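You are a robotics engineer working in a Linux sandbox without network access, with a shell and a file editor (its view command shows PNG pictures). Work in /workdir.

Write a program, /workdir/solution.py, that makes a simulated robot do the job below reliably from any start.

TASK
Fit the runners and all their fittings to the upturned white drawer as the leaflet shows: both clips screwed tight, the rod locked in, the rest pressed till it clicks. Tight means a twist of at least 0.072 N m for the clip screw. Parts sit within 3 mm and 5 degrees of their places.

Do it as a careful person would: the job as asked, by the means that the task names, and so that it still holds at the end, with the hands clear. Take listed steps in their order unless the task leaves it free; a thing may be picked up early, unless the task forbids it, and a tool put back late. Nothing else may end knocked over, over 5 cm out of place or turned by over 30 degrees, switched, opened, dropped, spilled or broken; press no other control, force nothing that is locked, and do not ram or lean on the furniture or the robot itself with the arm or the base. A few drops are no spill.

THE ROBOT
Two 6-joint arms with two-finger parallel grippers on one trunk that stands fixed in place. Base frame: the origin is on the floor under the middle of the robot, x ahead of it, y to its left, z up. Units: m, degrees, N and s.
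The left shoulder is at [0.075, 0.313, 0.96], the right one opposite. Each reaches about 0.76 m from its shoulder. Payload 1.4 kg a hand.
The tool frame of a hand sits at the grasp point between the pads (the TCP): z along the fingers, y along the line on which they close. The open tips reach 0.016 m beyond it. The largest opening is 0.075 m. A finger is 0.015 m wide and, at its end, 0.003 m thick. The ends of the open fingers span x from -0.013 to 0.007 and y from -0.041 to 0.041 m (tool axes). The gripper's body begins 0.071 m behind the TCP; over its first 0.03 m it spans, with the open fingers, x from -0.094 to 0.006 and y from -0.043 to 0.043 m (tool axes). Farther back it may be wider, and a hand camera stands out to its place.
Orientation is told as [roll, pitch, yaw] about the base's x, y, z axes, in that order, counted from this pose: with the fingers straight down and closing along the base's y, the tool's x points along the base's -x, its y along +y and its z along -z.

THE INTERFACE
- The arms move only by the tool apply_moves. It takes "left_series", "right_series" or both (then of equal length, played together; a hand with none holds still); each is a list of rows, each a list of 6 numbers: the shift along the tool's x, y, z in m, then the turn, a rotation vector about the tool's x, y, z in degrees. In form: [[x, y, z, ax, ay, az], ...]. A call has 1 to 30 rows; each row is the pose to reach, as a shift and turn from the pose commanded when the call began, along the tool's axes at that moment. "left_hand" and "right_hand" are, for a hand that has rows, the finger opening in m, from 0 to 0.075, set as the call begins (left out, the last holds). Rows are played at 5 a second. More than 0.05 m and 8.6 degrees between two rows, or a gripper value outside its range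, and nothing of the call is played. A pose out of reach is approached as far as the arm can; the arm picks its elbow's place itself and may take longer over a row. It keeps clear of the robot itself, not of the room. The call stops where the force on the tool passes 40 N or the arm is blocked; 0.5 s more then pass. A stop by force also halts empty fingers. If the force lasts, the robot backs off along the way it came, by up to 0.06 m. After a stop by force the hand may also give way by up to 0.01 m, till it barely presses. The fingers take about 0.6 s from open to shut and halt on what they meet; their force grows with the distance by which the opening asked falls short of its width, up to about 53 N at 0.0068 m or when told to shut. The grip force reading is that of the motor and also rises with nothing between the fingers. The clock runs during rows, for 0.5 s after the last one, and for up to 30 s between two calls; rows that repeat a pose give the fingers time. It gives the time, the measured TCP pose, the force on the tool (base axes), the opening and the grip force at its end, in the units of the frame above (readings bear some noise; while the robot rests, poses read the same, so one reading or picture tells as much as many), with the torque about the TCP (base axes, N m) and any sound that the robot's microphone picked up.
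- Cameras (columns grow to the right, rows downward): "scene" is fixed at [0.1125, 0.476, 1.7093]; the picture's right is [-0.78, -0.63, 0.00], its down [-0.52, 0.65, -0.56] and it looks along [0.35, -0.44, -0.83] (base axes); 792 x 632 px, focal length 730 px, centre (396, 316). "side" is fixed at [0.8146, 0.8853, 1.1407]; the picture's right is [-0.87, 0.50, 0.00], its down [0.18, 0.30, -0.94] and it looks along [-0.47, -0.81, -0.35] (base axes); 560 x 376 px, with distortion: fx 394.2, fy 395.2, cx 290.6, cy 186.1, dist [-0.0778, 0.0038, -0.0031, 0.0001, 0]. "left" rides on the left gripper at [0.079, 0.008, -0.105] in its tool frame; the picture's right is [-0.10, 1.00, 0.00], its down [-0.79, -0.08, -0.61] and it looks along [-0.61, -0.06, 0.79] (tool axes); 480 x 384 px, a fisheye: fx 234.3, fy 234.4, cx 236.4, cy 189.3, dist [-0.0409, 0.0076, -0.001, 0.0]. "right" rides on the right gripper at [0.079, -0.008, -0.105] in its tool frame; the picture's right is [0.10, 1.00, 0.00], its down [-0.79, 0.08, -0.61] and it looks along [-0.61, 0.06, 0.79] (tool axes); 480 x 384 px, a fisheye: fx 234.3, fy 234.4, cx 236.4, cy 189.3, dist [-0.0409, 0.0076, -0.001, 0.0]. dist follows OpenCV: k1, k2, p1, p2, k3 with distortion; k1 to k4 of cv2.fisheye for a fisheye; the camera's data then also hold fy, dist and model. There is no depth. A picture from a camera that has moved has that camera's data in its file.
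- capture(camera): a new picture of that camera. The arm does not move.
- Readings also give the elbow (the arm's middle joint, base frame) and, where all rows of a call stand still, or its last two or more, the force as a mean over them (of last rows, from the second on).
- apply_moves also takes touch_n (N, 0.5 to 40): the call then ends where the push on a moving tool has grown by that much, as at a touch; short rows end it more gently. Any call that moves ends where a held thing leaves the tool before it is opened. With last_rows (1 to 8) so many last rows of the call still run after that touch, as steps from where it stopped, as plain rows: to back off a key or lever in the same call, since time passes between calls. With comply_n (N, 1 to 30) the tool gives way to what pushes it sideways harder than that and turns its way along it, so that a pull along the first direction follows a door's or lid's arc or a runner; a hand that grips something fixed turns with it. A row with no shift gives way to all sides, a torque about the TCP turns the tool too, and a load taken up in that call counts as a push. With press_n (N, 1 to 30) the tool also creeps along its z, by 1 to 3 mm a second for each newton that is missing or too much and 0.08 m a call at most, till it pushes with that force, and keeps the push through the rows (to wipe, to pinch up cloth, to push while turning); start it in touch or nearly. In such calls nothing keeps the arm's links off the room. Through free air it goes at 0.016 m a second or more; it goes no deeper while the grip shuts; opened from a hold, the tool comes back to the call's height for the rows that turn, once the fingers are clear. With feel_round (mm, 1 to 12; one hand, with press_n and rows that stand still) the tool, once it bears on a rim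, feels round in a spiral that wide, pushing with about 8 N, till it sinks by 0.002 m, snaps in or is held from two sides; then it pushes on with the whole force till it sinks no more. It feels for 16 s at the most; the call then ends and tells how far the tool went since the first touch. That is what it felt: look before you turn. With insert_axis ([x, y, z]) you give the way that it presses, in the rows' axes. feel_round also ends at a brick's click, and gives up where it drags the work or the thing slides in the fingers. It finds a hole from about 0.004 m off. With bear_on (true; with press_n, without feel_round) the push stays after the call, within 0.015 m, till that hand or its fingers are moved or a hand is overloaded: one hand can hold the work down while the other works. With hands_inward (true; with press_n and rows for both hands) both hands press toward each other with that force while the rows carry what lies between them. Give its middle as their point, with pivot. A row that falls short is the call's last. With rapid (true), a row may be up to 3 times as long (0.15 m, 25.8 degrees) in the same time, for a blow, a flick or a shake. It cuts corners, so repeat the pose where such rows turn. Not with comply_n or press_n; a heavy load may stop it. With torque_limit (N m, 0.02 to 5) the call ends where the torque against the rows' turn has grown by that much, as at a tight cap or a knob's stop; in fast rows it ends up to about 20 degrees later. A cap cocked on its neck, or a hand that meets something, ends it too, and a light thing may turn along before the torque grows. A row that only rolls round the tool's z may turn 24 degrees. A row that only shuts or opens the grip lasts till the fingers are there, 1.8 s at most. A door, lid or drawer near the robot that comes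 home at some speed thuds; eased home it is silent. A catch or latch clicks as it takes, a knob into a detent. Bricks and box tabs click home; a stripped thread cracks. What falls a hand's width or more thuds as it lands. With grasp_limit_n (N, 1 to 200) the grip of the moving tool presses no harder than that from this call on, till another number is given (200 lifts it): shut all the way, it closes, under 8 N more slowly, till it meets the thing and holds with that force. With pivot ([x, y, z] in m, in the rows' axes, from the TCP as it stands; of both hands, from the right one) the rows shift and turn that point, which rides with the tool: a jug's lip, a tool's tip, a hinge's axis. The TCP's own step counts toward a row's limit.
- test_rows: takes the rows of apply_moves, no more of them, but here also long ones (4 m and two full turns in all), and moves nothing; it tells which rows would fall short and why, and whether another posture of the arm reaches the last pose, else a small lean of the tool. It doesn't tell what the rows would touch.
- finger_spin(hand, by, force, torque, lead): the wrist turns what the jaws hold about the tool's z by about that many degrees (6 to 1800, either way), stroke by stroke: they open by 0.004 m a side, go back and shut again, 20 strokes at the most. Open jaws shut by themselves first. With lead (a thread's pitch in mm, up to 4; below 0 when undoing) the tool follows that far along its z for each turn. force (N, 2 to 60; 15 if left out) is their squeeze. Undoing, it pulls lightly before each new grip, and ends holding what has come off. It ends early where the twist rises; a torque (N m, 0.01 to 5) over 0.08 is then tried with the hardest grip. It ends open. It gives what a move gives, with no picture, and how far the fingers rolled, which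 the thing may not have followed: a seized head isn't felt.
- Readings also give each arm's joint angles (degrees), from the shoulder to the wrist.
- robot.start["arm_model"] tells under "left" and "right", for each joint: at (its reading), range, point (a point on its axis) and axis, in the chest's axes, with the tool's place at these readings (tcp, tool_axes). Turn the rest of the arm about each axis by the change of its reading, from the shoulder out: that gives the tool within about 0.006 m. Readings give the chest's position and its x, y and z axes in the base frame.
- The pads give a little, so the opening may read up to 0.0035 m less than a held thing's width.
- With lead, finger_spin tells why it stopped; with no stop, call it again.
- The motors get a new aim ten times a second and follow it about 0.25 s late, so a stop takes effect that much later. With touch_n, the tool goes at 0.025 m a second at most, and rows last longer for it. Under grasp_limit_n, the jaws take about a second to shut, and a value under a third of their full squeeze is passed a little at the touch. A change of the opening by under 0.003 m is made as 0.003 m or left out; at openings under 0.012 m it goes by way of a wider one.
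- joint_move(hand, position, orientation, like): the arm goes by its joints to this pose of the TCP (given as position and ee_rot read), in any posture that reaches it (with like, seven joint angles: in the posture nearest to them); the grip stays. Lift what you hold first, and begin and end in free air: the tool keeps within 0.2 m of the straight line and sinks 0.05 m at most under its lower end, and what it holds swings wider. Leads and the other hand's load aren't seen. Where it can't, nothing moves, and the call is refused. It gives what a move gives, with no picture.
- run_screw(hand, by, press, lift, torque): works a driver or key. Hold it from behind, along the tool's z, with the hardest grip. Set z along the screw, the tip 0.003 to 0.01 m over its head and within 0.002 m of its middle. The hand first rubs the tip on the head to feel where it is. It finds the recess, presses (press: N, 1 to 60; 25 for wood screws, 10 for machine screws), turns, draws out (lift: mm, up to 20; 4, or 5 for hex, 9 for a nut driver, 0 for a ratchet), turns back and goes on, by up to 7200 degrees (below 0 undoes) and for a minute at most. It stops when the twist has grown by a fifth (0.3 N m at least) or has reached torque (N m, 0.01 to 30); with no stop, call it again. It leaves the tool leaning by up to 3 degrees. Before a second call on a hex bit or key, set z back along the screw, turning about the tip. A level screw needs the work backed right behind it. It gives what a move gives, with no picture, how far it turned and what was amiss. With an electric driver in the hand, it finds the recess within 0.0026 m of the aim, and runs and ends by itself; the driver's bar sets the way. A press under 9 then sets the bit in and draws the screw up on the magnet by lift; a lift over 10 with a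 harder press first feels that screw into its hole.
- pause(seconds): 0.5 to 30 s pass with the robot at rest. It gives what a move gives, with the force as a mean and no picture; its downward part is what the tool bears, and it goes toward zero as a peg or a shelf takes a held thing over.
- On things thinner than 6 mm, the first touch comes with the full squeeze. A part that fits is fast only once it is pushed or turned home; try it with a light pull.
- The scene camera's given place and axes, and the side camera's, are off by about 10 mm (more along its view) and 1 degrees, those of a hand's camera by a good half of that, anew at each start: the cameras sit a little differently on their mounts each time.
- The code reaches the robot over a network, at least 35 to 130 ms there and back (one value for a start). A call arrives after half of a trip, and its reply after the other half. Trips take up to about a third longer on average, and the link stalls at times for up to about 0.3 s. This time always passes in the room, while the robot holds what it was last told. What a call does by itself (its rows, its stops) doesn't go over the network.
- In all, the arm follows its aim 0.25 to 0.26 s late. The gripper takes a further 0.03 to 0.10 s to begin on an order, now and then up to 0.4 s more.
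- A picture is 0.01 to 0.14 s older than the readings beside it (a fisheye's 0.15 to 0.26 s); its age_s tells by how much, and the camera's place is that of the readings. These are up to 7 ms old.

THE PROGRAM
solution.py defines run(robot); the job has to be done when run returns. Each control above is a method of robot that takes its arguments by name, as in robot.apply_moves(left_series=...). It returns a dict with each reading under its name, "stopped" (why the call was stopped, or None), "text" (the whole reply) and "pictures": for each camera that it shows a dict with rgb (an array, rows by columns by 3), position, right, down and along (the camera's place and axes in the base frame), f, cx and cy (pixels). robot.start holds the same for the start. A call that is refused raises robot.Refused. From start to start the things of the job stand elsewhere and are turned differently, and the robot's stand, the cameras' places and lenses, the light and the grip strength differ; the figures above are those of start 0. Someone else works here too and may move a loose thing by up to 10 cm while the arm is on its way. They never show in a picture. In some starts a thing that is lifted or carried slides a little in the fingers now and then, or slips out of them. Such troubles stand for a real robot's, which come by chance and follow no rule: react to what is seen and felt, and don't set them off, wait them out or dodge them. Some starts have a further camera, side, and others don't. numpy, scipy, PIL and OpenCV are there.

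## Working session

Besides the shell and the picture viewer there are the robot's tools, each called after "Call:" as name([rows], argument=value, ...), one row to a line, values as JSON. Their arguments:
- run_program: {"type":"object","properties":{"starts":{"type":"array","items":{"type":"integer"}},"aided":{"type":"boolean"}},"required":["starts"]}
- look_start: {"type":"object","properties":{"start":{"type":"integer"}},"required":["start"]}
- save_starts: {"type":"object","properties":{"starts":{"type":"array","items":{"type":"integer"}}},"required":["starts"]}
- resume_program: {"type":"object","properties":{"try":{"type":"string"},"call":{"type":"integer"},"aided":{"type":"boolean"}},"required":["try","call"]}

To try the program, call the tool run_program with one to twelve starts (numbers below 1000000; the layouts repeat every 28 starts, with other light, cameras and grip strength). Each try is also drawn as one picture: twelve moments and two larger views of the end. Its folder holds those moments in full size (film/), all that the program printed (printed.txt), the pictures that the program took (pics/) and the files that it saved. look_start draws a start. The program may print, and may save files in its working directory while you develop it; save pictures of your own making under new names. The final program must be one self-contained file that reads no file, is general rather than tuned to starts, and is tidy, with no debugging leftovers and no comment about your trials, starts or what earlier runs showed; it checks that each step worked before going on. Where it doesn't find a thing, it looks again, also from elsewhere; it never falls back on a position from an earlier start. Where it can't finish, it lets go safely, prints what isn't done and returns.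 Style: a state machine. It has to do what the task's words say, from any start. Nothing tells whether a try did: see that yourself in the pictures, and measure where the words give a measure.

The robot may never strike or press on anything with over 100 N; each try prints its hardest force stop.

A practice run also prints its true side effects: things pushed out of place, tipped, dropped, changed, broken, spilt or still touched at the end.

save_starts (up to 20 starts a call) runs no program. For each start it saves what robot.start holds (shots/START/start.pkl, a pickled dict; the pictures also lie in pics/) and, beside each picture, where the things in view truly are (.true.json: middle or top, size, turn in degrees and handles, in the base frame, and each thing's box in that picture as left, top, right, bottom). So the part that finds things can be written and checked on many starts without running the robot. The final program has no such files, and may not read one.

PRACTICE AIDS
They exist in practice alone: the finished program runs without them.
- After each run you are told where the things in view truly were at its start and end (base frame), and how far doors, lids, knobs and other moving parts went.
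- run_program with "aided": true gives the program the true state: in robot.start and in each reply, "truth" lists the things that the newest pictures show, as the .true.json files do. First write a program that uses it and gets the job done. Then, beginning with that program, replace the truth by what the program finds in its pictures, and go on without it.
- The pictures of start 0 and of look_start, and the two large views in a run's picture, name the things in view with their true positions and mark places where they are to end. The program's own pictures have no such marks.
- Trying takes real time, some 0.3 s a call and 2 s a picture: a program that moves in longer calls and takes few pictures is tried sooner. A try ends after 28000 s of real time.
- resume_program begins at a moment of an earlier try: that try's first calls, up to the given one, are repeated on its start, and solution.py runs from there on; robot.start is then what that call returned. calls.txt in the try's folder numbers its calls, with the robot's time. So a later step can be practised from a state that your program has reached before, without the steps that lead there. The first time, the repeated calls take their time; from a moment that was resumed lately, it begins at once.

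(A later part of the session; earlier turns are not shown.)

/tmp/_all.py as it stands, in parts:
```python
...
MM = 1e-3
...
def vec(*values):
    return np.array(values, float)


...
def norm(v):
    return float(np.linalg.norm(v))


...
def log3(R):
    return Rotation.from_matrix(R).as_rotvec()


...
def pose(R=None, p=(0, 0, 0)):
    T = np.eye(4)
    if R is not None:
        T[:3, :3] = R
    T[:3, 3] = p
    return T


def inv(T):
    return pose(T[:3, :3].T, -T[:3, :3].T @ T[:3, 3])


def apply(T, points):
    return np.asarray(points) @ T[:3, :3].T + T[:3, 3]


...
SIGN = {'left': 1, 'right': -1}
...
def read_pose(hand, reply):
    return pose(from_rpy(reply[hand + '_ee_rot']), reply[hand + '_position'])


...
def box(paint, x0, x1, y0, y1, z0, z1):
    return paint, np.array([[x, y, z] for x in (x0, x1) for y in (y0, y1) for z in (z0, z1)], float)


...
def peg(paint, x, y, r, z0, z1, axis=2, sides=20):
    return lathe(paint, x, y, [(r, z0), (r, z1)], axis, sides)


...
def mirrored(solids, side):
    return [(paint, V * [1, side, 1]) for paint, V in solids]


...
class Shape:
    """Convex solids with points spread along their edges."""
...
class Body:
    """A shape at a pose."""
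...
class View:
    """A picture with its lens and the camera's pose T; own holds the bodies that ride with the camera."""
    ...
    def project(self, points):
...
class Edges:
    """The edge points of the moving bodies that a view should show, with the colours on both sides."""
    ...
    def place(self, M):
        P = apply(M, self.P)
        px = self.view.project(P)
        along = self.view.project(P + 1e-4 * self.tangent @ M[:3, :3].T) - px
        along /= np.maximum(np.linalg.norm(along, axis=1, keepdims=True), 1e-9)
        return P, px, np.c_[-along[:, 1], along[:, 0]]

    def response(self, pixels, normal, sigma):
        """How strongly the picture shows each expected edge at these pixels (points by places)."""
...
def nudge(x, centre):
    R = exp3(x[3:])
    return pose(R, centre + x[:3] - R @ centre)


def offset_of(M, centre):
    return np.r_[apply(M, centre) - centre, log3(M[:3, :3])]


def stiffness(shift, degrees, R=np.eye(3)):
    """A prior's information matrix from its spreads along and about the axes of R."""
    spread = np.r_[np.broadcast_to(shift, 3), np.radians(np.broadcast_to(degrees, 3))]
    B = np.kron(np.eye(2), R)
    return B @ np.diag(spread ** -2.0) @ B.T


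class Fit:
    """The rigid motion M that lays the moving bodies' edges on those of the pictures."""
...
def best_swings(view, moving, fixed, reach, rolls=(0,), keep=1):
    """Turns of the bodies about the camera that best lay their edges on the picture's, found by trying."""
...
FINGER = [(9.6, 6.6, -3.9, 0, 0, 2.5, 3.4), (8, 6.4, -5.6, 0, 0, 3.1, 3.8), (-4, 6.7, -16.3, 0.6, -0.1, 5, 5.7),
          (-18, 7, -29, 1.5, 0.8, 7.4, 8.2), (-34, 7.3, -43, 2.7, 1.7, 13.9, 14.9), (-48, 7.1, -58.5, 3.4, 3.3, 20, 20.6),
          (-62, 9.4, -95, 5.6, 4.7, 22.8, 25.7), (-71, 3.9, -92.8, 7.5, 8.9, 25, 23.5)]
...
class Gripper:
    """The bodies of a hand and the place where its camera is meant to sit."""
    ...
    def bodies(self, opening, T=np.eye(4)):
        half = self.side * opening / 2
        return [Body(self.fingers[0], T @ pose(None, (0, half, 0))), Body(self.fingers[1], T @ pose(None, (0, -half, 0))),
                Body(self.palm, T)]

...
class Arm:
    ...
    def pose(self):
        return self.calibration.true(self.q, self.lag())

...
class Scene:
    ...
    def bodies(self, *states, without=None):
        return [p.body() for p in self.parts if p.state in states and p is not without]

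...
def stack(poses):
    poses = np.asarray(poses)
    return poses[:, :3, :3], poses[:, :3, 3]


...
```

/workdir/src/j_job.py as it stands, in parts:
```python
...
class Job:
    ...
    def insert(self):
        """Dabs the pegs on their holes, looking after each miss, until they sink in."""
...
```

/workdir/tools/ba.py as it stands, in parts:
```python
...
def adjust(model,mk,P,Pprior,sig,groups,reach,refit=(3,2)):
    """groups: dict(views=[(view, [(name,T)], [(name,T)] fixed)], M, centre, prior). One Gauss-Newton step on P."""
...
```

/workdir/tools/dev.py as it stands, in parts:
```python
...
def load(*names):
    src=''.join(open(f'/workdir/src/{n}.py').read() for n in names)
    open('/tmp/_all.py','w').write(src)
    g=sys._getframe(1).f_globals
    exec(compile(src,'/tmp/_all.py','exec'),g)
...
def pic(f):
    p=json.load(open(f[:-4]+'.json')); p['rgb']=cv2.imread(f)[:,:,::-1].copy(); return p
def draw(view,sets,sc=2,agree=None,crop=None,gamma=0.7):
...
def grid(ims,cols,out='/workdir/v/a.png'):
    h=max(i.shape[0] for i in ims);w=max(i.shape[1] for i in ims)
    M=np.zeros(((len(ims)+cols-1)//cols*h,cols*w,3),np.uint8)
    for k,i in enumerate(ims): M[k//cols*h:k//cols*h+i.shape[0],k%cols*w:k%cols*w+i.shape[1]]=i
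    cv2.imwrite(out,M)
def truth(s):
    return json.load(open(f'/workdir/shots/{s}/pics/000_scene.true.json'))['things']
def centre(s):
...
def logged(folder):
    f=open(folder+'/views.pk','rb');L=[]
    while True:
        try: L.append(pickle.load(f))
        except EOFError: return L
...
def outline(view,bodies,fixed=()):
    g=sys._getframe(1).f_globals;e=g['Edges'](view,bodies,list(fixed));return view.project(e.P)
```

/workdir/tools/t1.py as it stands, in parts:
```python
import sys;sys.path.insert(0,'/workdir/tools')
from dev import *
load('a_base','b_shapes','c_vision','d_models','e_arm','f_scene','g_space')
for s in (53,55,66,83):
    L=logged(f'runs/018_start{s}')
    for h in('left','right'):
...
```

View /workdir/v/a.png

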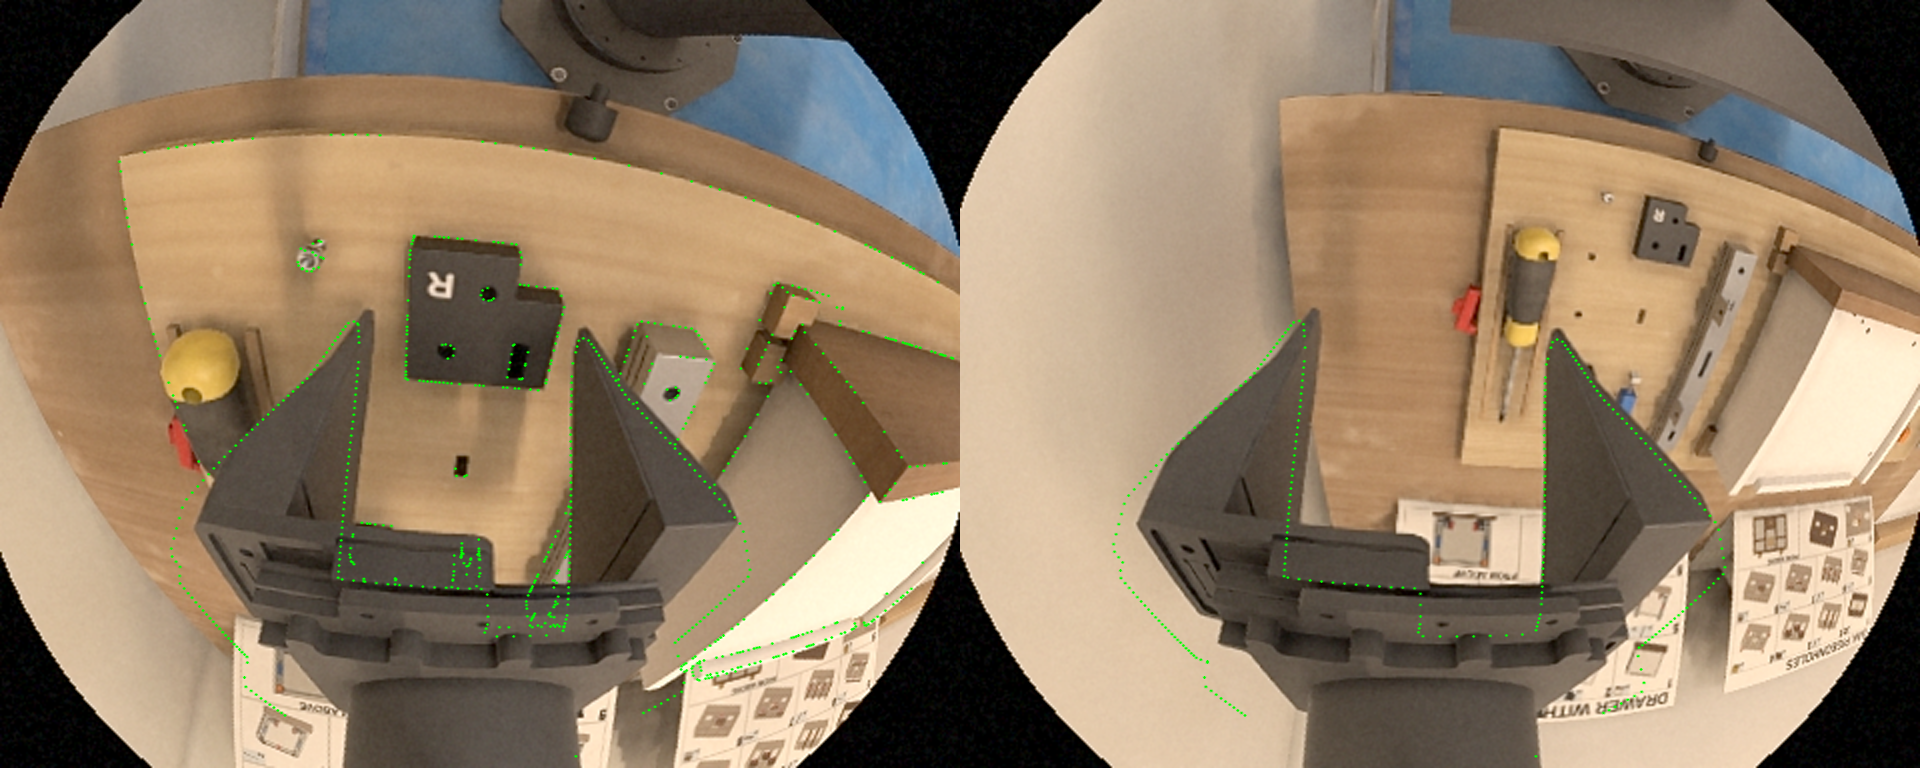

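```bash
cd /workdir && cat > tools/t_mount.py <<'E'
import sys;sys.path.insert(0,'/workdir/tools')
from dev import *
load('a_base','b_shapes','c_vision','d_models','e_arm')
def old(picture,G,w):
    view = View(picture);view.T = G.camera;bodies = G.bodies(w)
    fits = [Fit([view], bodies, [], view.T[:3, 3], stiffness(0.003, 0.5), start, (10, 8, 6, 4, 2, 1.5)) for start in best_swings(view, bodies, [], 16, keep=3)]
    return max(fits, key=lambda fit: fit.score)
def new(picture,G,w):
    view = View(picture);view.T = G.camera;bodies = G.bodies(w);eye=view.T[:3,3]
    edges=Edges(view,bodies,[],120);_,px,normal=edges.place(np.eye(4))
    flow=np.stack([(edges.place(nudge(1e-3*e,eye))[1]-px)/1e-3 for e in np.eye(6)],1)
    rng=np.random.default_rng(0);spread=np.r_[[0.0045]*3,np.radians([0.6]*3)];tried=rng.normal(size=(4000,6))*spread
    for sigma,size in((4,0.3),(2.5,0.15),(1.6,0)):
        pure=edges.response(px[:,None]+tried@flow,normal,sigma)[1]
        total=edges.weight@(pure**2/(pure**2+(12/sigma)**2))
        best=tried[np.argsort(-total)[:40]]
        tried=np.repeat(best,50,0)+rng.normal(size=(2000,6))*spread*size
    fits=[Fit([view],bodies,[],eye,stiffness(0.004,0.6),nudge(x,eye),(6,4,2.5,1.5,1.5)) for x in best[:9:4]]
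    return max(fits, key=lambda fit: fit.score),view,bodies
R=[]
F=[f'shots/{s}' for s in range(0,30,1)]+[f'runs/018_start{s}' for s in(53,55,66,83)]
for f in F:
    for h in('left','right'):
        G=Gripper(h);p=pic(f'{f}/pics/000_{h}.png');a=old(p,G,0.0749);t=time.time();b,v,bodies=new(p,G,0.0749);t=time.time()-t
        eye=G.camera[:3,3];x=offset_of(inv(b.M),eye);d=apply(a.M,(0,0,0.007))-apply(b.M,(0,0,0.007))
        R.append((b.score,v,b,x))
        if norm(d)>0.0005 or b.score<0.6: print(f[-8:],h,round(a.score,2),round(b.score,2),(d*1e3).round(1),(x[:3]*1e3).round(1),np.degrees(x[3:]).round(1),round(t,1))
X=np.array([r[3] for r in R]);print(np.sort([r[0] for r in R]).round(2)[::4],X[:,:3].mean(0)*1e3,X[:,:3].std(0)*1e3,np.degrees(X[:,3:].mean(0)),np.degrees(X[:,3:].std(0)))
R.sort(key=lambda r:r[0]);grid([draw(v,[v.project(apply(b.M,b.sets[0].P))],1,b.agree) for _,v,b,_ in R[:4]],2)
E
OMP_NUM_THREADS=1 python tools/t_mount.py
```

```text
shots/0 left 0.24 0.6 [  4.2   2.8 -11.1] [  6.   -0.8 -14.5] [-0.3 -0.3  0.1] 0.1
shots/0 right 0.57 0.57 [ 0.1  0.  -0.1] [ 6.2  0.4 -9.3] [0.1 0.1 0.5] 0.1
shots/1 left 0.66 0.66 [ 0.3  0.1 -1.4] [-0.8 -2.6 -5. ] [ 0.2 -0.2  0.1] 0.1
shots/1 right 0.6 0.63 [ 0.3 -0.  -1.6] [ 3.9  1.5 -9.1] [-0.2 -0.4 -0.2] 0.1
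shots/2 right 0.59 0.59 [ 0.  0. -0.] [  4.5  -5.5 -10. ] [-0.1 -0.2  0.4] 0.1
shots/3 left 0.26 0.6 [  3.8   2.9 -11.4] [  5.2  -2.2 -14.1] [-1.  -0.9  0.1] 0.1
shots/3 right 0.67 0.62 [ 0.3 -0.2 -1.3] [-0.7 -2.9 -4.2] [-0.  -0.6  0.4] 0.1
shots/4 right 0.6 0.52 [ 0.4  0.2 -2.2] [ 1.4  0.5 -9.5] [ 0.1 -0.5  0. ] 0.1
shots/5 right 0.61 0.62 [ 0.3 -0.2 -1.4] [ 1.  -1.3 -7.5] [ 0.4 -0.6  0.1] 0.1
shots/6 right 0.28 0.52 [  7.6   2.9 -14. ] [  8.6   0.6 -14. ] [ 0.  -0.7  0.1] 0.1
shots/7 left 0.26 0.61 [  6.7  -2.8 -13.4] [  6.   -1.6 -15.4] [ 0.  -0.6 -0. ] 0.1
shots/7 right 0.66 0.6 [ 0.2 -0.1 -1.3] [ 4.2  4.4 -5.8] [-0.2 -0.3 -0.5] 0.1
shots/8 left 0.22 0.57 [  3.8  -1.9 -12.1] [  1.   -2.3 -16.4] [ 0.7 -0.6  0.1] 0.1
shots/8 right 0.59 0.53 [ 0.5  0.2 -2.1] [ 2.7 -0.5 -9.3] [-0.2 -0.3  0. ] 0.1
shots/10 left 0.69 0.59 [ 0.3  0.1 -0.9] [-2.7 -0.6 -2.8] [ 0.1 -0.  -0.4] 0.1
shots/11 left 0.31 0.6 [  7.9   3.7 -15.3] [ 10.2  -2.7 -16.1] [-0.2 -0.5 -0.7] 0.1
shots/12 left 0.65 0.65 [ 0.4  0.  -1.5] [ 2.   1.4 -4.3] [ 0.3 -0.1 -0.5] 0.1
shots/12 right 0.62 0.63 [ 0.3 -0.2 -1.4] [-3.5 -6.  -6. ] [-0.3 -0.5  0.2] 0.1
shots/14 left 0.68 0.58 [ 0.3 -0.2 -1.3] [ 1.2 -2.5 -3.2] [-0.4 -0.1  0.1] 0.1
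shots/14 right 0.48 0.6 [-0.2  0.1  1. ] [-9.4 -4.9 -0.5] [-0.5  0.1  0.5] 0.1
shots/15 left 0.6 0.6 [ 0.2  0.1 -1.7] [ 2.1  3.6 -7. ] [-0.1 -0.4 -0.5] 0.1
shots/16 left 0.62 0.71 [-0.1  0.   0.7] [-6.9 -4.5  2.6] [-0.3 -0.1  0.4] 0.1
shots/16 right 0.43 0.6 [-0.5  0.4  2.2] [-11.9   2.6  -0.2] [-0.2 -0.2 -0.2] 0.1
shots/17 left 0.23 0.59 [  3.7  -0.5 -12.5] [  1.    3.5 -17. ] [ 0.  -0.7 -0.3] 0.1
shots/17 right 0.3 0.5 [  8.2  -3.9 -14.7] [  7.8  -0.5 -14.5] [-0.2  0.2  0.4] 0.1
shots/18 left 0.66 0.63 [ 0.3  0.  -1.2] [ 0.4 -3.5 -4.5] [-0.2  0.   0.6] 0.1
shots/18 right 0.45 0.64 [-0.4  0.   2. ] [-7.7  3.8  6.2] [-0.3  0.5  0. ] 0.1
shots/19 left 0.71 0.66 [ 0.2  0.1 -1.1] [-0.  -3.1 -1.9] [-0.1  0.1  0.1] 0.1
shots/19 right 0.64 0.62 [ 0.3 -0.1 -1.3] [ 0.1 -1.9 -4.2] [-0.3 -0.1  0. ] 0.1
shots/20 left 0.6 0.62 [ 0.3  0.1 -1.7] [ 7.1  4.9 -7.8] [ 0.2 -0.3 -0.3] 0.1
shots/21 right 0.29 0.55 [  7.1  -3.8 -13.6] [  9.2   1.3 -13.9] [ 0.1 -0.5 -0.1] 0.1
shots/22 left 0.31 0.58 [ 2.3  1.3 -7.5] [  4.5  -2.3 -10.8] [ 0.2 -0.6 -0.1] 0.1
shots/22 right 0.63 0.66 [-0.2  0.1  0.6] [-4.6 -4.4  4.9] [ 0.6 -0.5 -0.2] 0.1
shots/23 left 0.3 0.57 [  8.6   5.  -14.3] [ 11.1   3.3 -14.1] [ 0.  -0.3  0.1] 0.1
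shots/24 left 0.59 0.62 [ 0.2  0.1 -1.5] [-5.5 -1.6 -6.3] [ 0.2 -0.9  0.4] 0.1
shots/25 left 0.28 0.56 [  8.6  -2.7 -14.9] [  9.6   2.8 -12.8] [-0.5 -0.5 -0.1] 0.1
shots/25 right 0.53 0.52 [ 0.3  0.3 -2. ] [  0.2   0.3 -11.6] [ 0.1 -0.6  0.3] 0.1
shots/26 left 0.53 0.6 [ 0.2 -0.1 -1.9] [  5.8  -1.1 -10.1] [-0.3 -0.8 -0.5] 0.1
shots/26 right 0.63 0.62 [ 0.3 -0.1 -1.4] [-2.2  0.4 -5.6] [ 0.4 -0.  -0.2] 0.1
shots/27 right 0.61 0.52 [ 0.3  0.1 -1.5] [ 5.  -2.9 -7.2] [-0.2 -0.5  0.2] 0.1
shots/29 left 0.26 0.6 [ 3.3 -1.6 -9.2] [ 7.8 -4.4 -8.4] [ 0.4 -0.4 -0.1] 0.1
shots/29 right 0.6 0.58 [ 0.3  0.1 -1.8] [ 2.5 -1.4 -8.7] [-0.1 -0.3  0.2] 0.1
_start53 left 0.44 0.71 [-2.3 -1.8  4.6] [-5.1  0.5  6.8] [-0.3 -0.3  0.3] 0.1
_start53 right 0.61 0.58 [ 0.3 -0.  -1.5] [-6.7  1.7 -6.8] [ 0.5 -0.5 -0.1] 0.1
_start55 left 0.62 0.69 [-0.3 -0.1  0.7] [-3.8 -0.7  2.9] [-0.2 -0.3  0.1] 0.1
_start55 right 0.23 0.6 [  3.8   0.8 -12.7] [  1.8  -1.3 -12.4] [-0.3 -0.7  0.1] 0.1
_start66 left 0.65 0.63 [ 0.3  0.1 -1.3] [ 0.4  0.3 -5.8] [-0.1 -0.6 -0.1] 0.1
[0.5  0.52 0.57 0.58 0.59 0.6  0.6  0.61 0.62 0.62 0.62 0.63 0.64 0.65 0.66 0.67 0.69] [ 0.7212 -0.4656 -5.4436] [5.091  2.9417 6.1499] [-0.0347 -0.3174 -0.0214] [0.3105 0.2997 0.2913]
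```

```bash
cd /workdir && cat > tools/t1.py <<'E'
import sys;sys.path.insert(0,'/workdir/tools')
from dev import *
load('a_base','b_shapes','c_vision','d_models','e_arm')
M=[]
for s in range(30):
    st=pickle.load(open(f'shots/{s}/start.pkl','rb'))
    for h in('left','right'):
        m=inv(read_pose(h,st))@View(st['pictures'][h]).T;N=Gripper(h).camera
        M.append(np.r_[(m-N)[:3,3]*1e3,np.degrees(log3(m[:3,:3]@N[:3,:3].T)),st['pictures'][h]['f'],st[h+'_grip_width']*1e3])
M=np.array(M);print(M.mean(0).round(2),M.std(0).round(2))
exec(open('tools/t_mount.py').read().split('R=[]')[0].split("'e_arm')")[1])
ims=[]
for f,h in(('shots/19','left'),('runs/018_start55','right')):
    b,v,bodies=new(pic(f'{f}/pics/000_{h}.png'),Gripper(h),0.0749)
    ims.append(draw(v,[v.project(apply(b.M,b.sets[0].P))],4,b.agree,gamma=0.45)[560:1500,300:1600])
grid(ims,1)
E
python tools/t1.py
```

```text
[ -0.15   0.05  -0.04  -0.    -0.04  -0.   234.3   75.  ] [0.41 0.39 0.34 0.07 0.05 0.07 0.   0.08]
```

View /workdir/v/a.png

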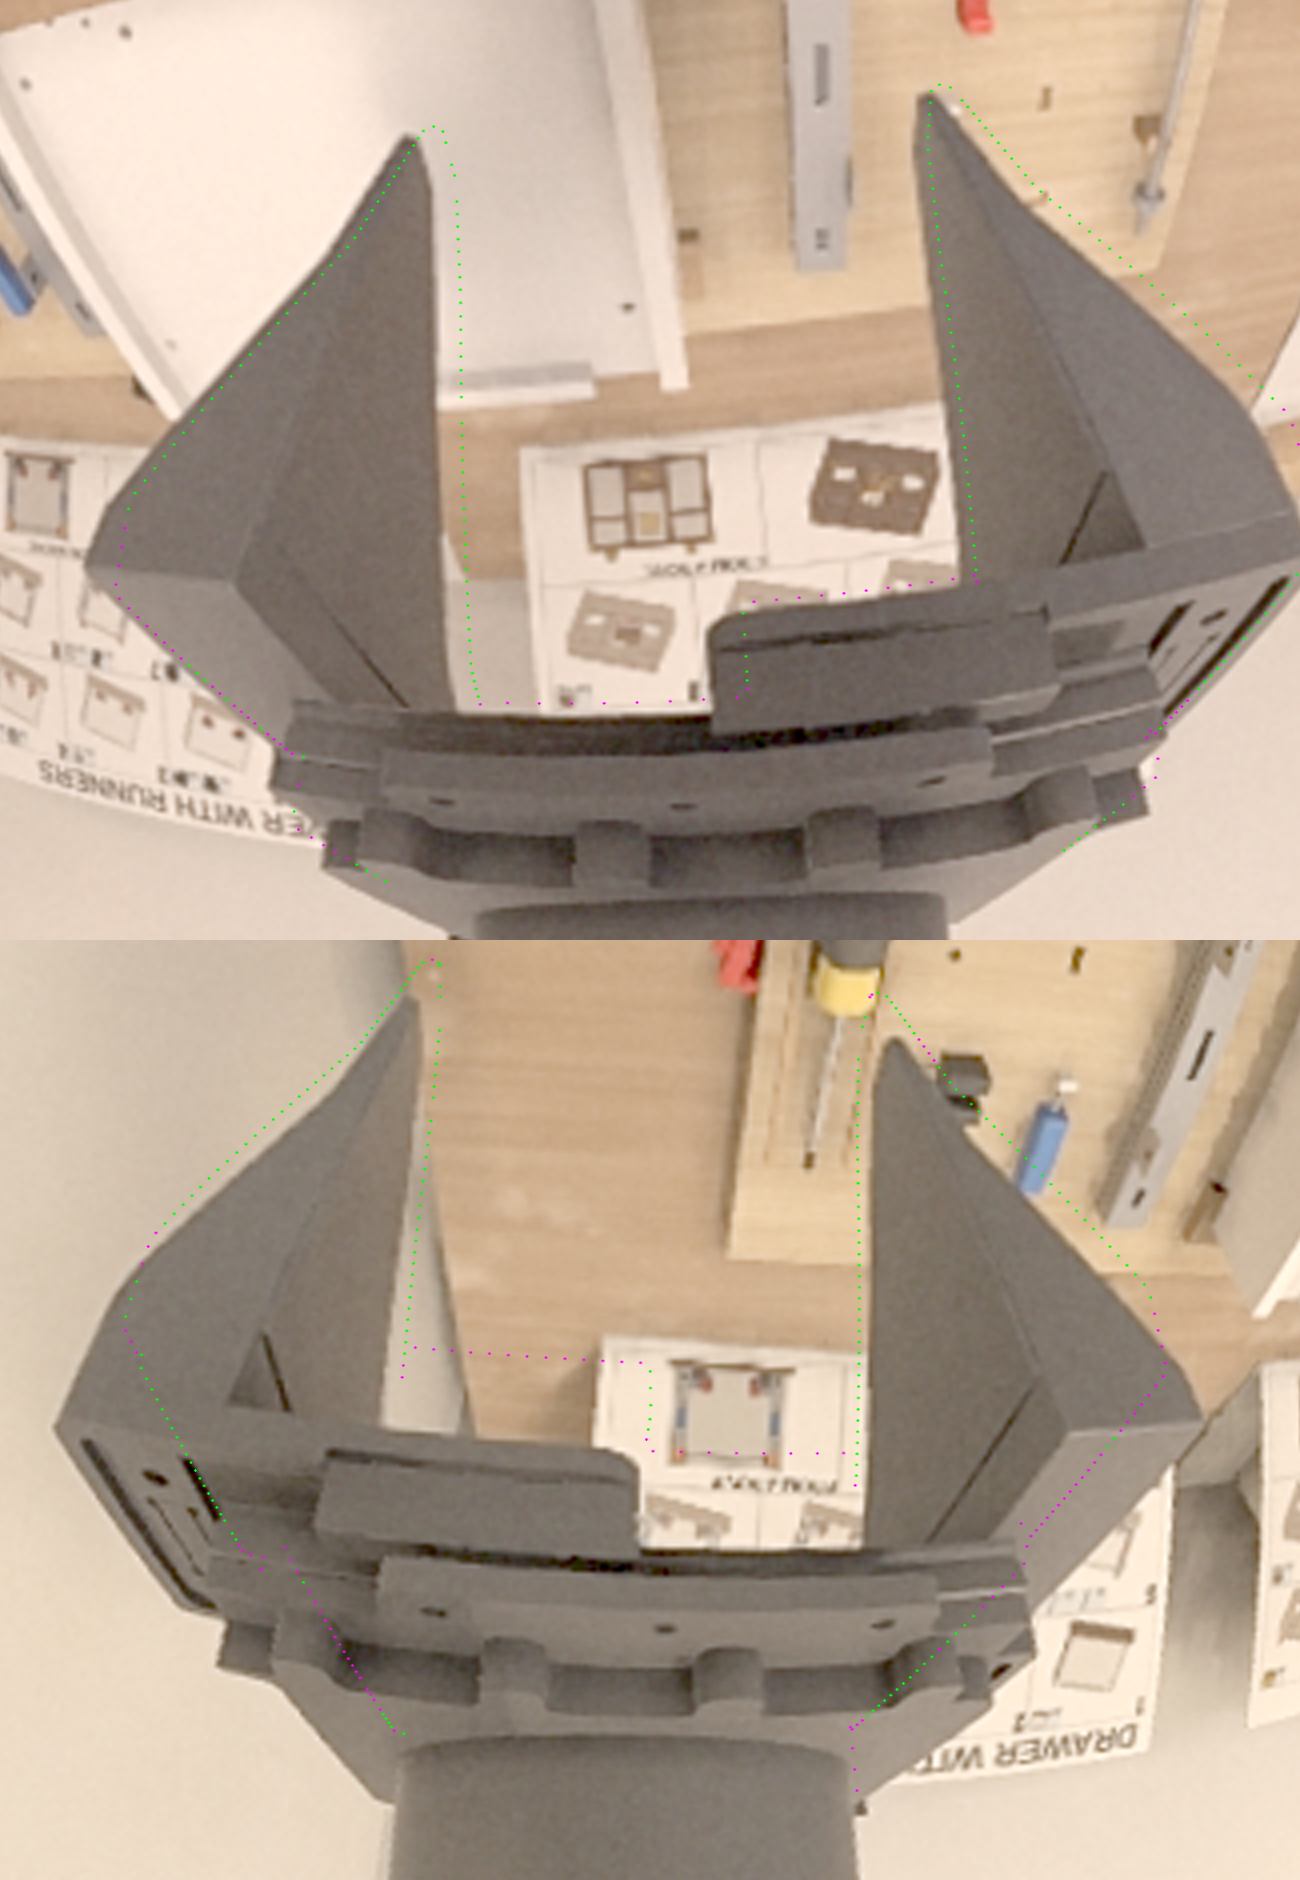

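```bash
cd /workdir && sed -i 's/ims.append(draw(v,\[v.project(apply(b.M,b.sets\[0\].P))\],4,b.agree,gamma=0.45)\[560:1500,300:1600\])/ims.append(draw(v,[outline(v,[x.moved(b.M) for x in bodies])],4,gamma=0.45)[560:1400,300:1700])/' tools/t1.py && python tools/t1.py && sed -n '/^class Shape/,/^class Body/p' src/b_shapes.py; sed -n '/^class Solid/,/^class Shape/p' src/b_shapes.py | head -30; ls tools
```

```text
[ -0.15   0.05  -0.04  -0.    -0.04  -0.   234.3   75.  ] [0.41 0.39 0.34 0.07 0.05 0.07 0.   0.08]
class Shape:
    """Convex solids with points spread along their edges."""

    def __init__(self, solids, spacing):
        self.solids = [Solid(paint, V * MM) for paint, V in solids]
        self.V = np.vstack([s.V for s in self.solids])
        self.centre = (self.V.min(0) + self.V.max(0)) / 2
        self.radius = np.linalg.norm(self.V - self.centre, axis=1).max()
        rows, first = [], 0
        for k, s in enumerate(self.solids):
            for a, b, f, g in s.edges:
                length = norm(s.V[a] - s.V[b])
                if length < 4 * MARK * MM or (s.flat and max(s.N[f][2], s.N[g][2]) < 0.9):
                    continue
                n = max(1, round(length / (spacing * MM * (0.5 if s.flat else 1))))
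                rows += [[k, first + a, first + b, (i + 0.5) / n, *s.N[f], *s.N[g]] for i in range(n)]
            first += len(s.V)
        rows = np.array(rows)
        self.owner, self.a, self.b = rows[:, :3].astype(int).T
        self.t, self.n1, self.n2 = rows[:, 3:4], rows[:, 4:7], rows[:, 7:10]
        self.points = self.V[self.a] * (1 - self.t) + self.V[self.b] * self.t
        along = self.V[self.b] - self.V[self.a]
        self.tangents = along / np.linalg.norm(along, axis=1, keepdims=True)
        self.crease = (self.n1 * self.n2).sum(1) < math.cos(math.radians(40))


class Body:
class Solid:
    def __init__(self, paint, V):
        self.paint, self.V = PAINT[paint], V
        hull = ConvexHull(V)
        planes, face = [], []
        for e in hull.equations:
            same = [i for i, p in enumerate(planes) if p[:3] @ e[:3] > 1 - 1e-7]
            face.append(same[0] if same else len(planes))
            if not same:
                planes.append(e)
        self.N, self.D = np.array(planes)[:, :3], np.array(planes)[:, 3]
        self.edges = [(*np.delete(hull.simplices[i], k), face[i], face[j])
                      for i, near in enumerate(hull.neighbors) for k, j in enumerate(near) if face[i] < face[j]]
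        self.centre = (V.min(0) + V.max(0)) / 2
        self.radius = np.linalg.norm(V - self.centre, axis=1).max()
        self.flat = np.ptp(V, axis=0).min() < 3 * MARK * MM


class Shape:
a.py
b.py
ba.py
c.py
c2.py
c3.py
c4.py
crops.py
dev.py
fake.py
fit_grip.py
fit_scene.py
gm.py
loose.py
m.py
o1.py
o2.py
pm.py
t1.py
t_board.py
t_leaf.py
t_mount.py
t_plan.py
t_sight.py
t_spots.py
v_spots.py
vq.py
```

View /workdir/v/a.png

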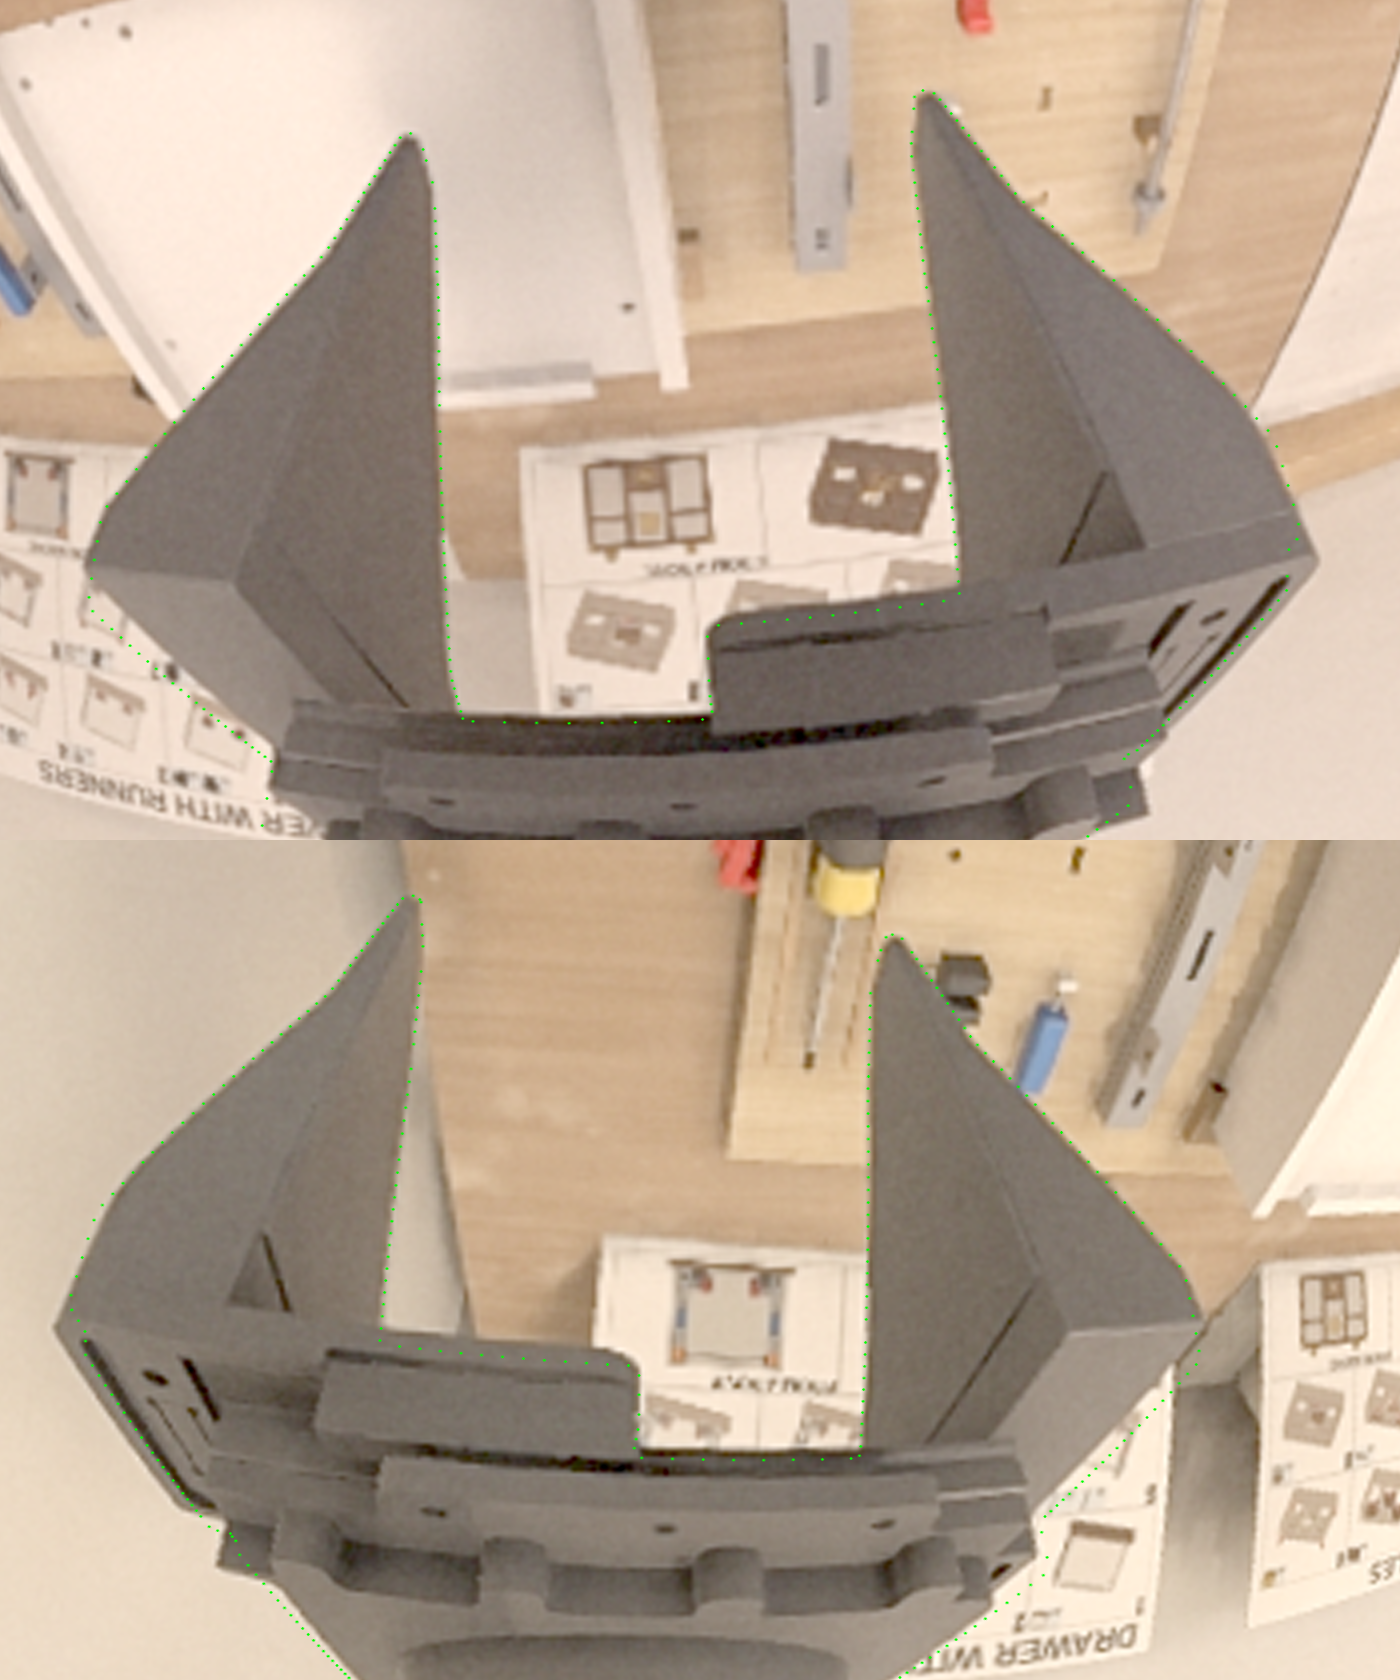

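```bash
cd /workdir && cat tools/fit_grip.py | head -60; cat tools/ba.py | head -70; grep -n "def mirrored" -A4 src/b_shapes.py
```

```text
from dev import *
load('a_base','b_shapes','c_vision')
exec(open('tools/gm.py').read());exec(open('tools/ba.py').read())
print(nominal('left')[:3])
groups=[];I=np.eye(4);G0.update(z0=12,xf0=-3,xf1=-6,xf2=-15,xf3=-27,xf4=-43,xf5=-62,xf6=-94,xf7=-94,xn6=7,xn7=7,sy=-36);P=dict(G0);B=gbodies(P)
mk=lambda L:[Body(B[n].shape,T,n) for n,T in L]
def own(p,h,w):
    v=View(p);v.T=nominal(h);return (v,glist(h,w),[])
def init(G,r=14):
    v,mv,_=G['views'][0];M=best_swings(v,mk(mv),[],r)[0]
    G['M']=Fit([v],mk(mv),[],G['centre'],G['prior'],M,(10,8,6,4)).M
rng=np.random.default_rng(0)
def multi(G):
    v,mv,_=G['views'][0];best=None
    for k in range(14):
        M0=nudge(rng.normal(size=6)*np.r_[.008,.008,.008,.06,.06,.06],G['centre'])@G.get('M',I) if k else G.get('M',I)
        M=best_swings(v,[b.moved(M0) for b in mk(mv)],[],30)[0]@M0
        F=Fit([v],mk(mv),[],G['centre'],G['prior'],M,(14,10,8,6,4,3))
        if best is None or F.score>best.score: best=F
    G['M']=best.M
for s in range(0,30,1):
    st=pickle.load(open(f'shots/{s}/start.pkl','rb'))
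    for h in SIGN:
        G=dict(views=[own(st['pictures'][h],h,0.0749)],centre=nominal(h)[:3,3],prior=stiffness(0.003,0.5));init(G);groups.append(G)
C=moves_of('runs/008_start10')
for h in SIGN:
    L=[c for c in C if c[0]==h][:4]
    G=dict(views=[own(c[1],h,c[2][h+'_grip_width']) for c in L],centre=nominal(h)[:3,3],prior=stiffness(0.003,0.5));init(G);groups.append(G)
n=len(groups)
for c in moves_of('runs/009_start10'):
    if c[0]!='right':continue
    v=View(c[1]);T=read_pose('left',c[2]);v.own=[b.moved(inv(groups[n-1]['M'])).moved(inv(nominal('right'))) for b in mk(glist('right',0.075))]
    G=dict(views=[(v,glist('left',0.0749,T),[])],centre=T[:3,3],prior=stiffness(0.02,4));multi(G);groups.append(G)
sig=lambda k:6 if k[:2]!='yi' and k[:2]!='yj' else (0.05 if k[2] in '01' else 2)
for r in (6,6,4,4,3,5,4,4,3,3,5,4,3,3,2,2,2,1.5,1.5):
    a=adjust(gmodel,gbodies,P,G0,sig,groups,r,None)[:2]
    if r==5:
        B=gbodies(P)
        for G in groups[n:]: multi(G)
print(a)
print({k:round(x,1) for k,x in P.items()})
pickle.dump((P,[G['M'] for G in groups]),open('v/grip.pkl','wb'))
print(np.array([offset_of(G['M'],G['centre']) for G in groups[:60]]).std(0),[round(float(G['score']),2) for G in groups[n:]])
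B=gbodies(P);ims=[]
for G,k in [(groups[n-2],0),(groups[n-2],2),(groups[n],0),(groups[n+4],0),(groups[n+7],0),(groups[n+11],0)]:
    v,mv,_=G['views'][k];e=Edges(v,[b.moved(G['M']) for b in mk(mv)],v.riders());ims.append(draw(v,[v.project(e.P)],crop=(240,260,320) if len(ims)<2 else (240,100,214),sc=2 if len(ims)<2 else 3))
grid(ims,3)
def verts(model,P):
    return {n:(np.vstack([V for _,V in s])*MM,np.array(o)*MM) for n,(s,o) in model(P).items()}
def adjust(model,mk,P,Pprior,sig,groups,reach,refit=(3,2)):
    """groups: dict(views=[(view, [(name,T)], [(name,T)] fixed)], M, centre, prior). One Gauss-Newton step on P."""
    names=list(P); base=verts(model,P); B=mk(P)
    dV={n:np.zeros((len(names),)+base[n][0].shape,np.float32) for n in base}; dO={n:np.zeros((len(names),3)) for n in base}
    for i,k in enumerate(names):
        Q=dict(P);Q[k]+=0.01; b=verts(model,Q)
        for n in base: dV[n][i]=(b[n][0]-base[n][0])/0.01; dO[n][i]=(b[n][1]-base[n][1])/0.01
    H=np.diag([1/sig(k)**2 for k in names]); g=H@np.array([Pprior[k]-P[k] for k in names]); sc=[]
    for G in groups:
        Hpp=G['prior'].copy();Hpk=np.zeros((6,len(names)));Hkk=np.zeros((len(names),)*2);gk=np.zeros(len(names))
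        mk_=lambda L:[Body(B[n].shape,T@B[n].T,n) for n,T in L]
        if len(G['views'])==1 and refit:
            v,mv,fx=G['views'][0]; F=Fit([v],mk_(mv),mk_(fx),G['centre'],G['prior'],G['M'],refit); G['M']=F.M; G['score']=F.score
        if G.get('score',1)<G.get('min',0): continue
        gp=-G['prior']@offset_of(G['M'],G['centre']); piv=apply(G['M'],G['centre']); tot=[]
        for v,mv,fx in G['views']:
            bs=[b.moved(G['M']) for b in mk_(mv)]
            e=Edges(v,bs,[b.moved(G['M']) for b in mk_(fx)]+v.riders(),2000)
            if len(e)<5: continue
            px,nrm,merit=e.search(np.eye(4),reach); miss,J=e.linear(np.eye(4),px,nrm,piv)
            w=merit*e.weight/(1+(miss/max(0.5,0.4*reach))**2)**2/(0.35**2*4)
            K=np.zeros((len(e),len(names)))
            for j,b in enumerate(bs):
                m=np.flatnonzero(e.ids[:,0]==j)
                if not len(m): continue
                s=b.shape;i=e.ids[m,2];Gl=J[m,:3]@b.T[:3,:3]
                d=dV[b.name][:,s.a[i]]*(1-s.t[i])+dV[b.name][:,s.b[i]]*s.t[i]+dO[b.name][:,None]
                K[m]=(d*Gl).sum(2).T
            Hpp+=J.T@(J*w[:,None]);Hpk+=J.T@(K*w[:,None]);Hkk+=K.T@(K*w[:,None]);gp+=J.T@(w*miss);gk+=K.T@(w*miss)
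            tot.append((merit*np.exp(-0.5*(miss/0.7)**2))@e.weight/e.weight.sum())
        X=np.linalg.solve(Hpp,np.c_[Hpk,gp]); H+=Hkk-Hpk.T@X[:,:-1]; g+=gk-Hpk.T@X[:,-1]; G['X']=X; G['piv']=piv; sc.append(np.mean(tot)); G['score']=np.mean(tot)
    d=np.linalg.solve(H,g)
    for G in groups:
        if 'X' in G: X=G.pop('X'); G['M']=nudge(X[:,-1]-X[:,:-1]@d,G['piv'])@G['M']
    for k,x in zip(names,d): P[k]=float(P[k]+x)
    return np.mean(sc),len(sc),dict(zip(names,np.sqrt(np.diag(np.linalg.inv(H)))))
48:def mirrored(solids, side):
49-    return [(paint, V * [1, side, 1]) for paint, V in solids]
50-
51-
52-class Solid:
```

```bash
cd /workdir && cat > tools/fit_grip2.py <<'E'
import sys;sys.path.insert(0,'/workdir/tools')
from dev import *
load('a_base','b_shapes','c_vision','d_models','e_arm')
exec(open('tools/ba.py').read());exec(open('tools/t_mount.py').read().split('R=[]')[0].split("'e_arm')")[1])
G0={f'{c}{i}':float(v) for i,r in enumerate(FINGER[:6]) for c,v in zip('znfabcd',r)}
for t,rings in(('A',[(-62,8,-93,5.6,4.7,22.8,25.7),(-73,6,-93,7.5,8.9,25,25)]),('B',[(-56,8,-75,5.6,4.7,22.8,24),(-62,8,-93,7.5,5,24,25)])):
    for i,r in enumerate(rings): G0.update({f'{c}{t}{i}':float(v) for c,v in zip('znfabcd',r)})
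G0.update(sA0=-41.7,sA1=5.7,sB0=-93.7,sB1=-46.3,sy=-35,sz=-70.3,px=-2,py=39,pz=-76.7,pw=-91.5,r=28.4)
def fsolids(P,t):
    rings=[[[P['n'+k],P['a'+k],P['z'+k]],[P['f'+k],P['b'+k],P['z'+k]],[P['n'+k],P['c'+k],P['z'+k]],[P['f'+k],P['d'+k],P['z'+k]]] for k in list('012345')+[t+'0',t+'1']]
    return [('hand',np.array(u+l,float)) for u,l in zip(rings,rings[1:])]+[box('hand',P[f's{t}0'],P[f's{t}1'],P['sy'],20,-77,P['sz'])]
def model(P):
    m={'palm':([box('hand',-84,P['px'],-P['py'],P['py'],P['pw'],P['pz']),peg('hand',-44,0,P['r'],-165,-91.5,sides=12)],(0,0,0))}
    for t in 'AB':
        for s in(1,-1): m[f'{t}{s}']=(mirrored(fsolids(P,t),s),(0,0,0))
    return m
bodies=lambda P:{n:Body(Shape(s,2),np.eye(4),n) for n,(s,o) in model(P).items()}
def glist(h,w): s=SIGN[h];return [(f'A{s}',pose(None,(0,s*w/2,0))),(f'B{-s}',pose(None,(0,-s*w/2,0))),('palm',np.eye(4))]
def mkview(p,h): v=View(p);v.T=Gripper(h).camera;return v
groups=[];MEAN=vec(0.7,0,-5.4)*MM
def group(h,pics,ws):
    cam=Gripper(h).camera;M=new(pics[0],Gripper(h),ws[0])[0].M;D=pose(None,MEAN);vs=[mkview(p,h) for p in pics]
    for v in vs: v.T=D@cam
    groups.append(dict(views=[(v,glist(h,w),[]) for v,w in zip(vs,ws)],centre=vs[0].T[:3,3],prior=stiffness((0.004,0.004,0.009),0.5,cam[:3,:3]),M=D@M,hand=h))
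for s in range(30):
    for h in SIGN: group(h,[pic(f'shots/{s}/pics/000_{h}.png')],[0.075])
for s in(53,55,66,83):
    f=f'runs/018_start{s}';L=logged(f);files=sorted((x for x in glob.glob(f+'/pics/*.png') if not os.path.basename(x).startswith('000')),key=lambda f:int(os.path.basename(f).split('_')[0]))
    for h in SIGN:
        D=[(round(norm(d['own'][0][:3,3]-d['own'][1][:3,3]),4),i) for i,d in enumerate(L) if d['hand']==h and d['held'] is None];seen={}
        for w,i in D: seen.setdefault(round(w/0.008),(w,i))
        D=sorted(seen.values(),reverse=True);group(h,[pic(files[i]) for w,i in D],[w for w,i in D])
P=dict(G0)
def sig(k):
    if k=='z0': return 0.01
    if k[1] in'012345' and len(k)==2: return {'z':1.5,'n':0.4,'f':0.7}.get(k[0],0.05 if k in('a0','b0','a1','b1') else 0.7)
    return 5
for r in(6,6,5,5,4,4,3,3,3,2.5,2.5,2,2,2,1.5,1.5,1.5): a=adjust(model,bodies,P,G0,sig,groups,r,None)[:2]
print(a)
for k in list('012345')+['A0','A1','B0','B1']: print(k,tuple(round(P[c+k],1) for c in'znfabcd'))
print({k:round(x,1) for k,x in P.items() if k[0] in'spr'})
X=np.array([offset_of(inv(G['M']),G['centre']) for G in groups]);A=np.array([x[:3]@G['views'][0][0].T[:3,:3] for x,G in zip(X,groups)])
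print(X[:,:3].mean(0)*1e3,np.degrees(X[:,3:].mean(0)),A.std(0)*1e3,np.degrees(X[:,3:].std(0)),np.sort([G['score'] for G in groups])[::8])
pickle.dump((P,[G['M'] for G in groups]),open('v/grip2.pkl','wb'))
B=bodies(P);ims=[]
for G,k in[(groups[38],0),(groups[63],-1)]:
    v,mv,_=G['views'][k];ims.append(draw(v,[outline(v,[Body(B[n].shape,G['M']@T) for n,T in mv])],3,gamma=0.45)[400:1150,200:1300])
grid(ims,1)
E
OMP_NUM_THREADS=1 python tools/fit_grip2.py
```

```text
Traceback (most recent call last):
  File "/workdir/tools/fit_grip2.py", line 38, in <module>
    for r in(6,6,5,5,4,4,3,3,3,2.5,2.5,2,2,2,1.5,1.5,1.5): a=adjust(model,bodies,P,G0,sig,groups,r,None)[:2]
                                                             ~~~~~~^^^^^^^^^^^^^^^^^^^^^^^^^^^^^^^^^^^^^
  File "<string>", line 10, in adjust
  File "/workdir/tools/fit_grip2.py", line 36, in sig
    if k[1] in'012345' and len(k)==2: return {'z':1.5,'n':0.4,'f':0.7}.get(k[0],0.05 if k in('a0','b0','a1','b1') else 0.7)
       ~^^^
IndexError: string index out of range
```

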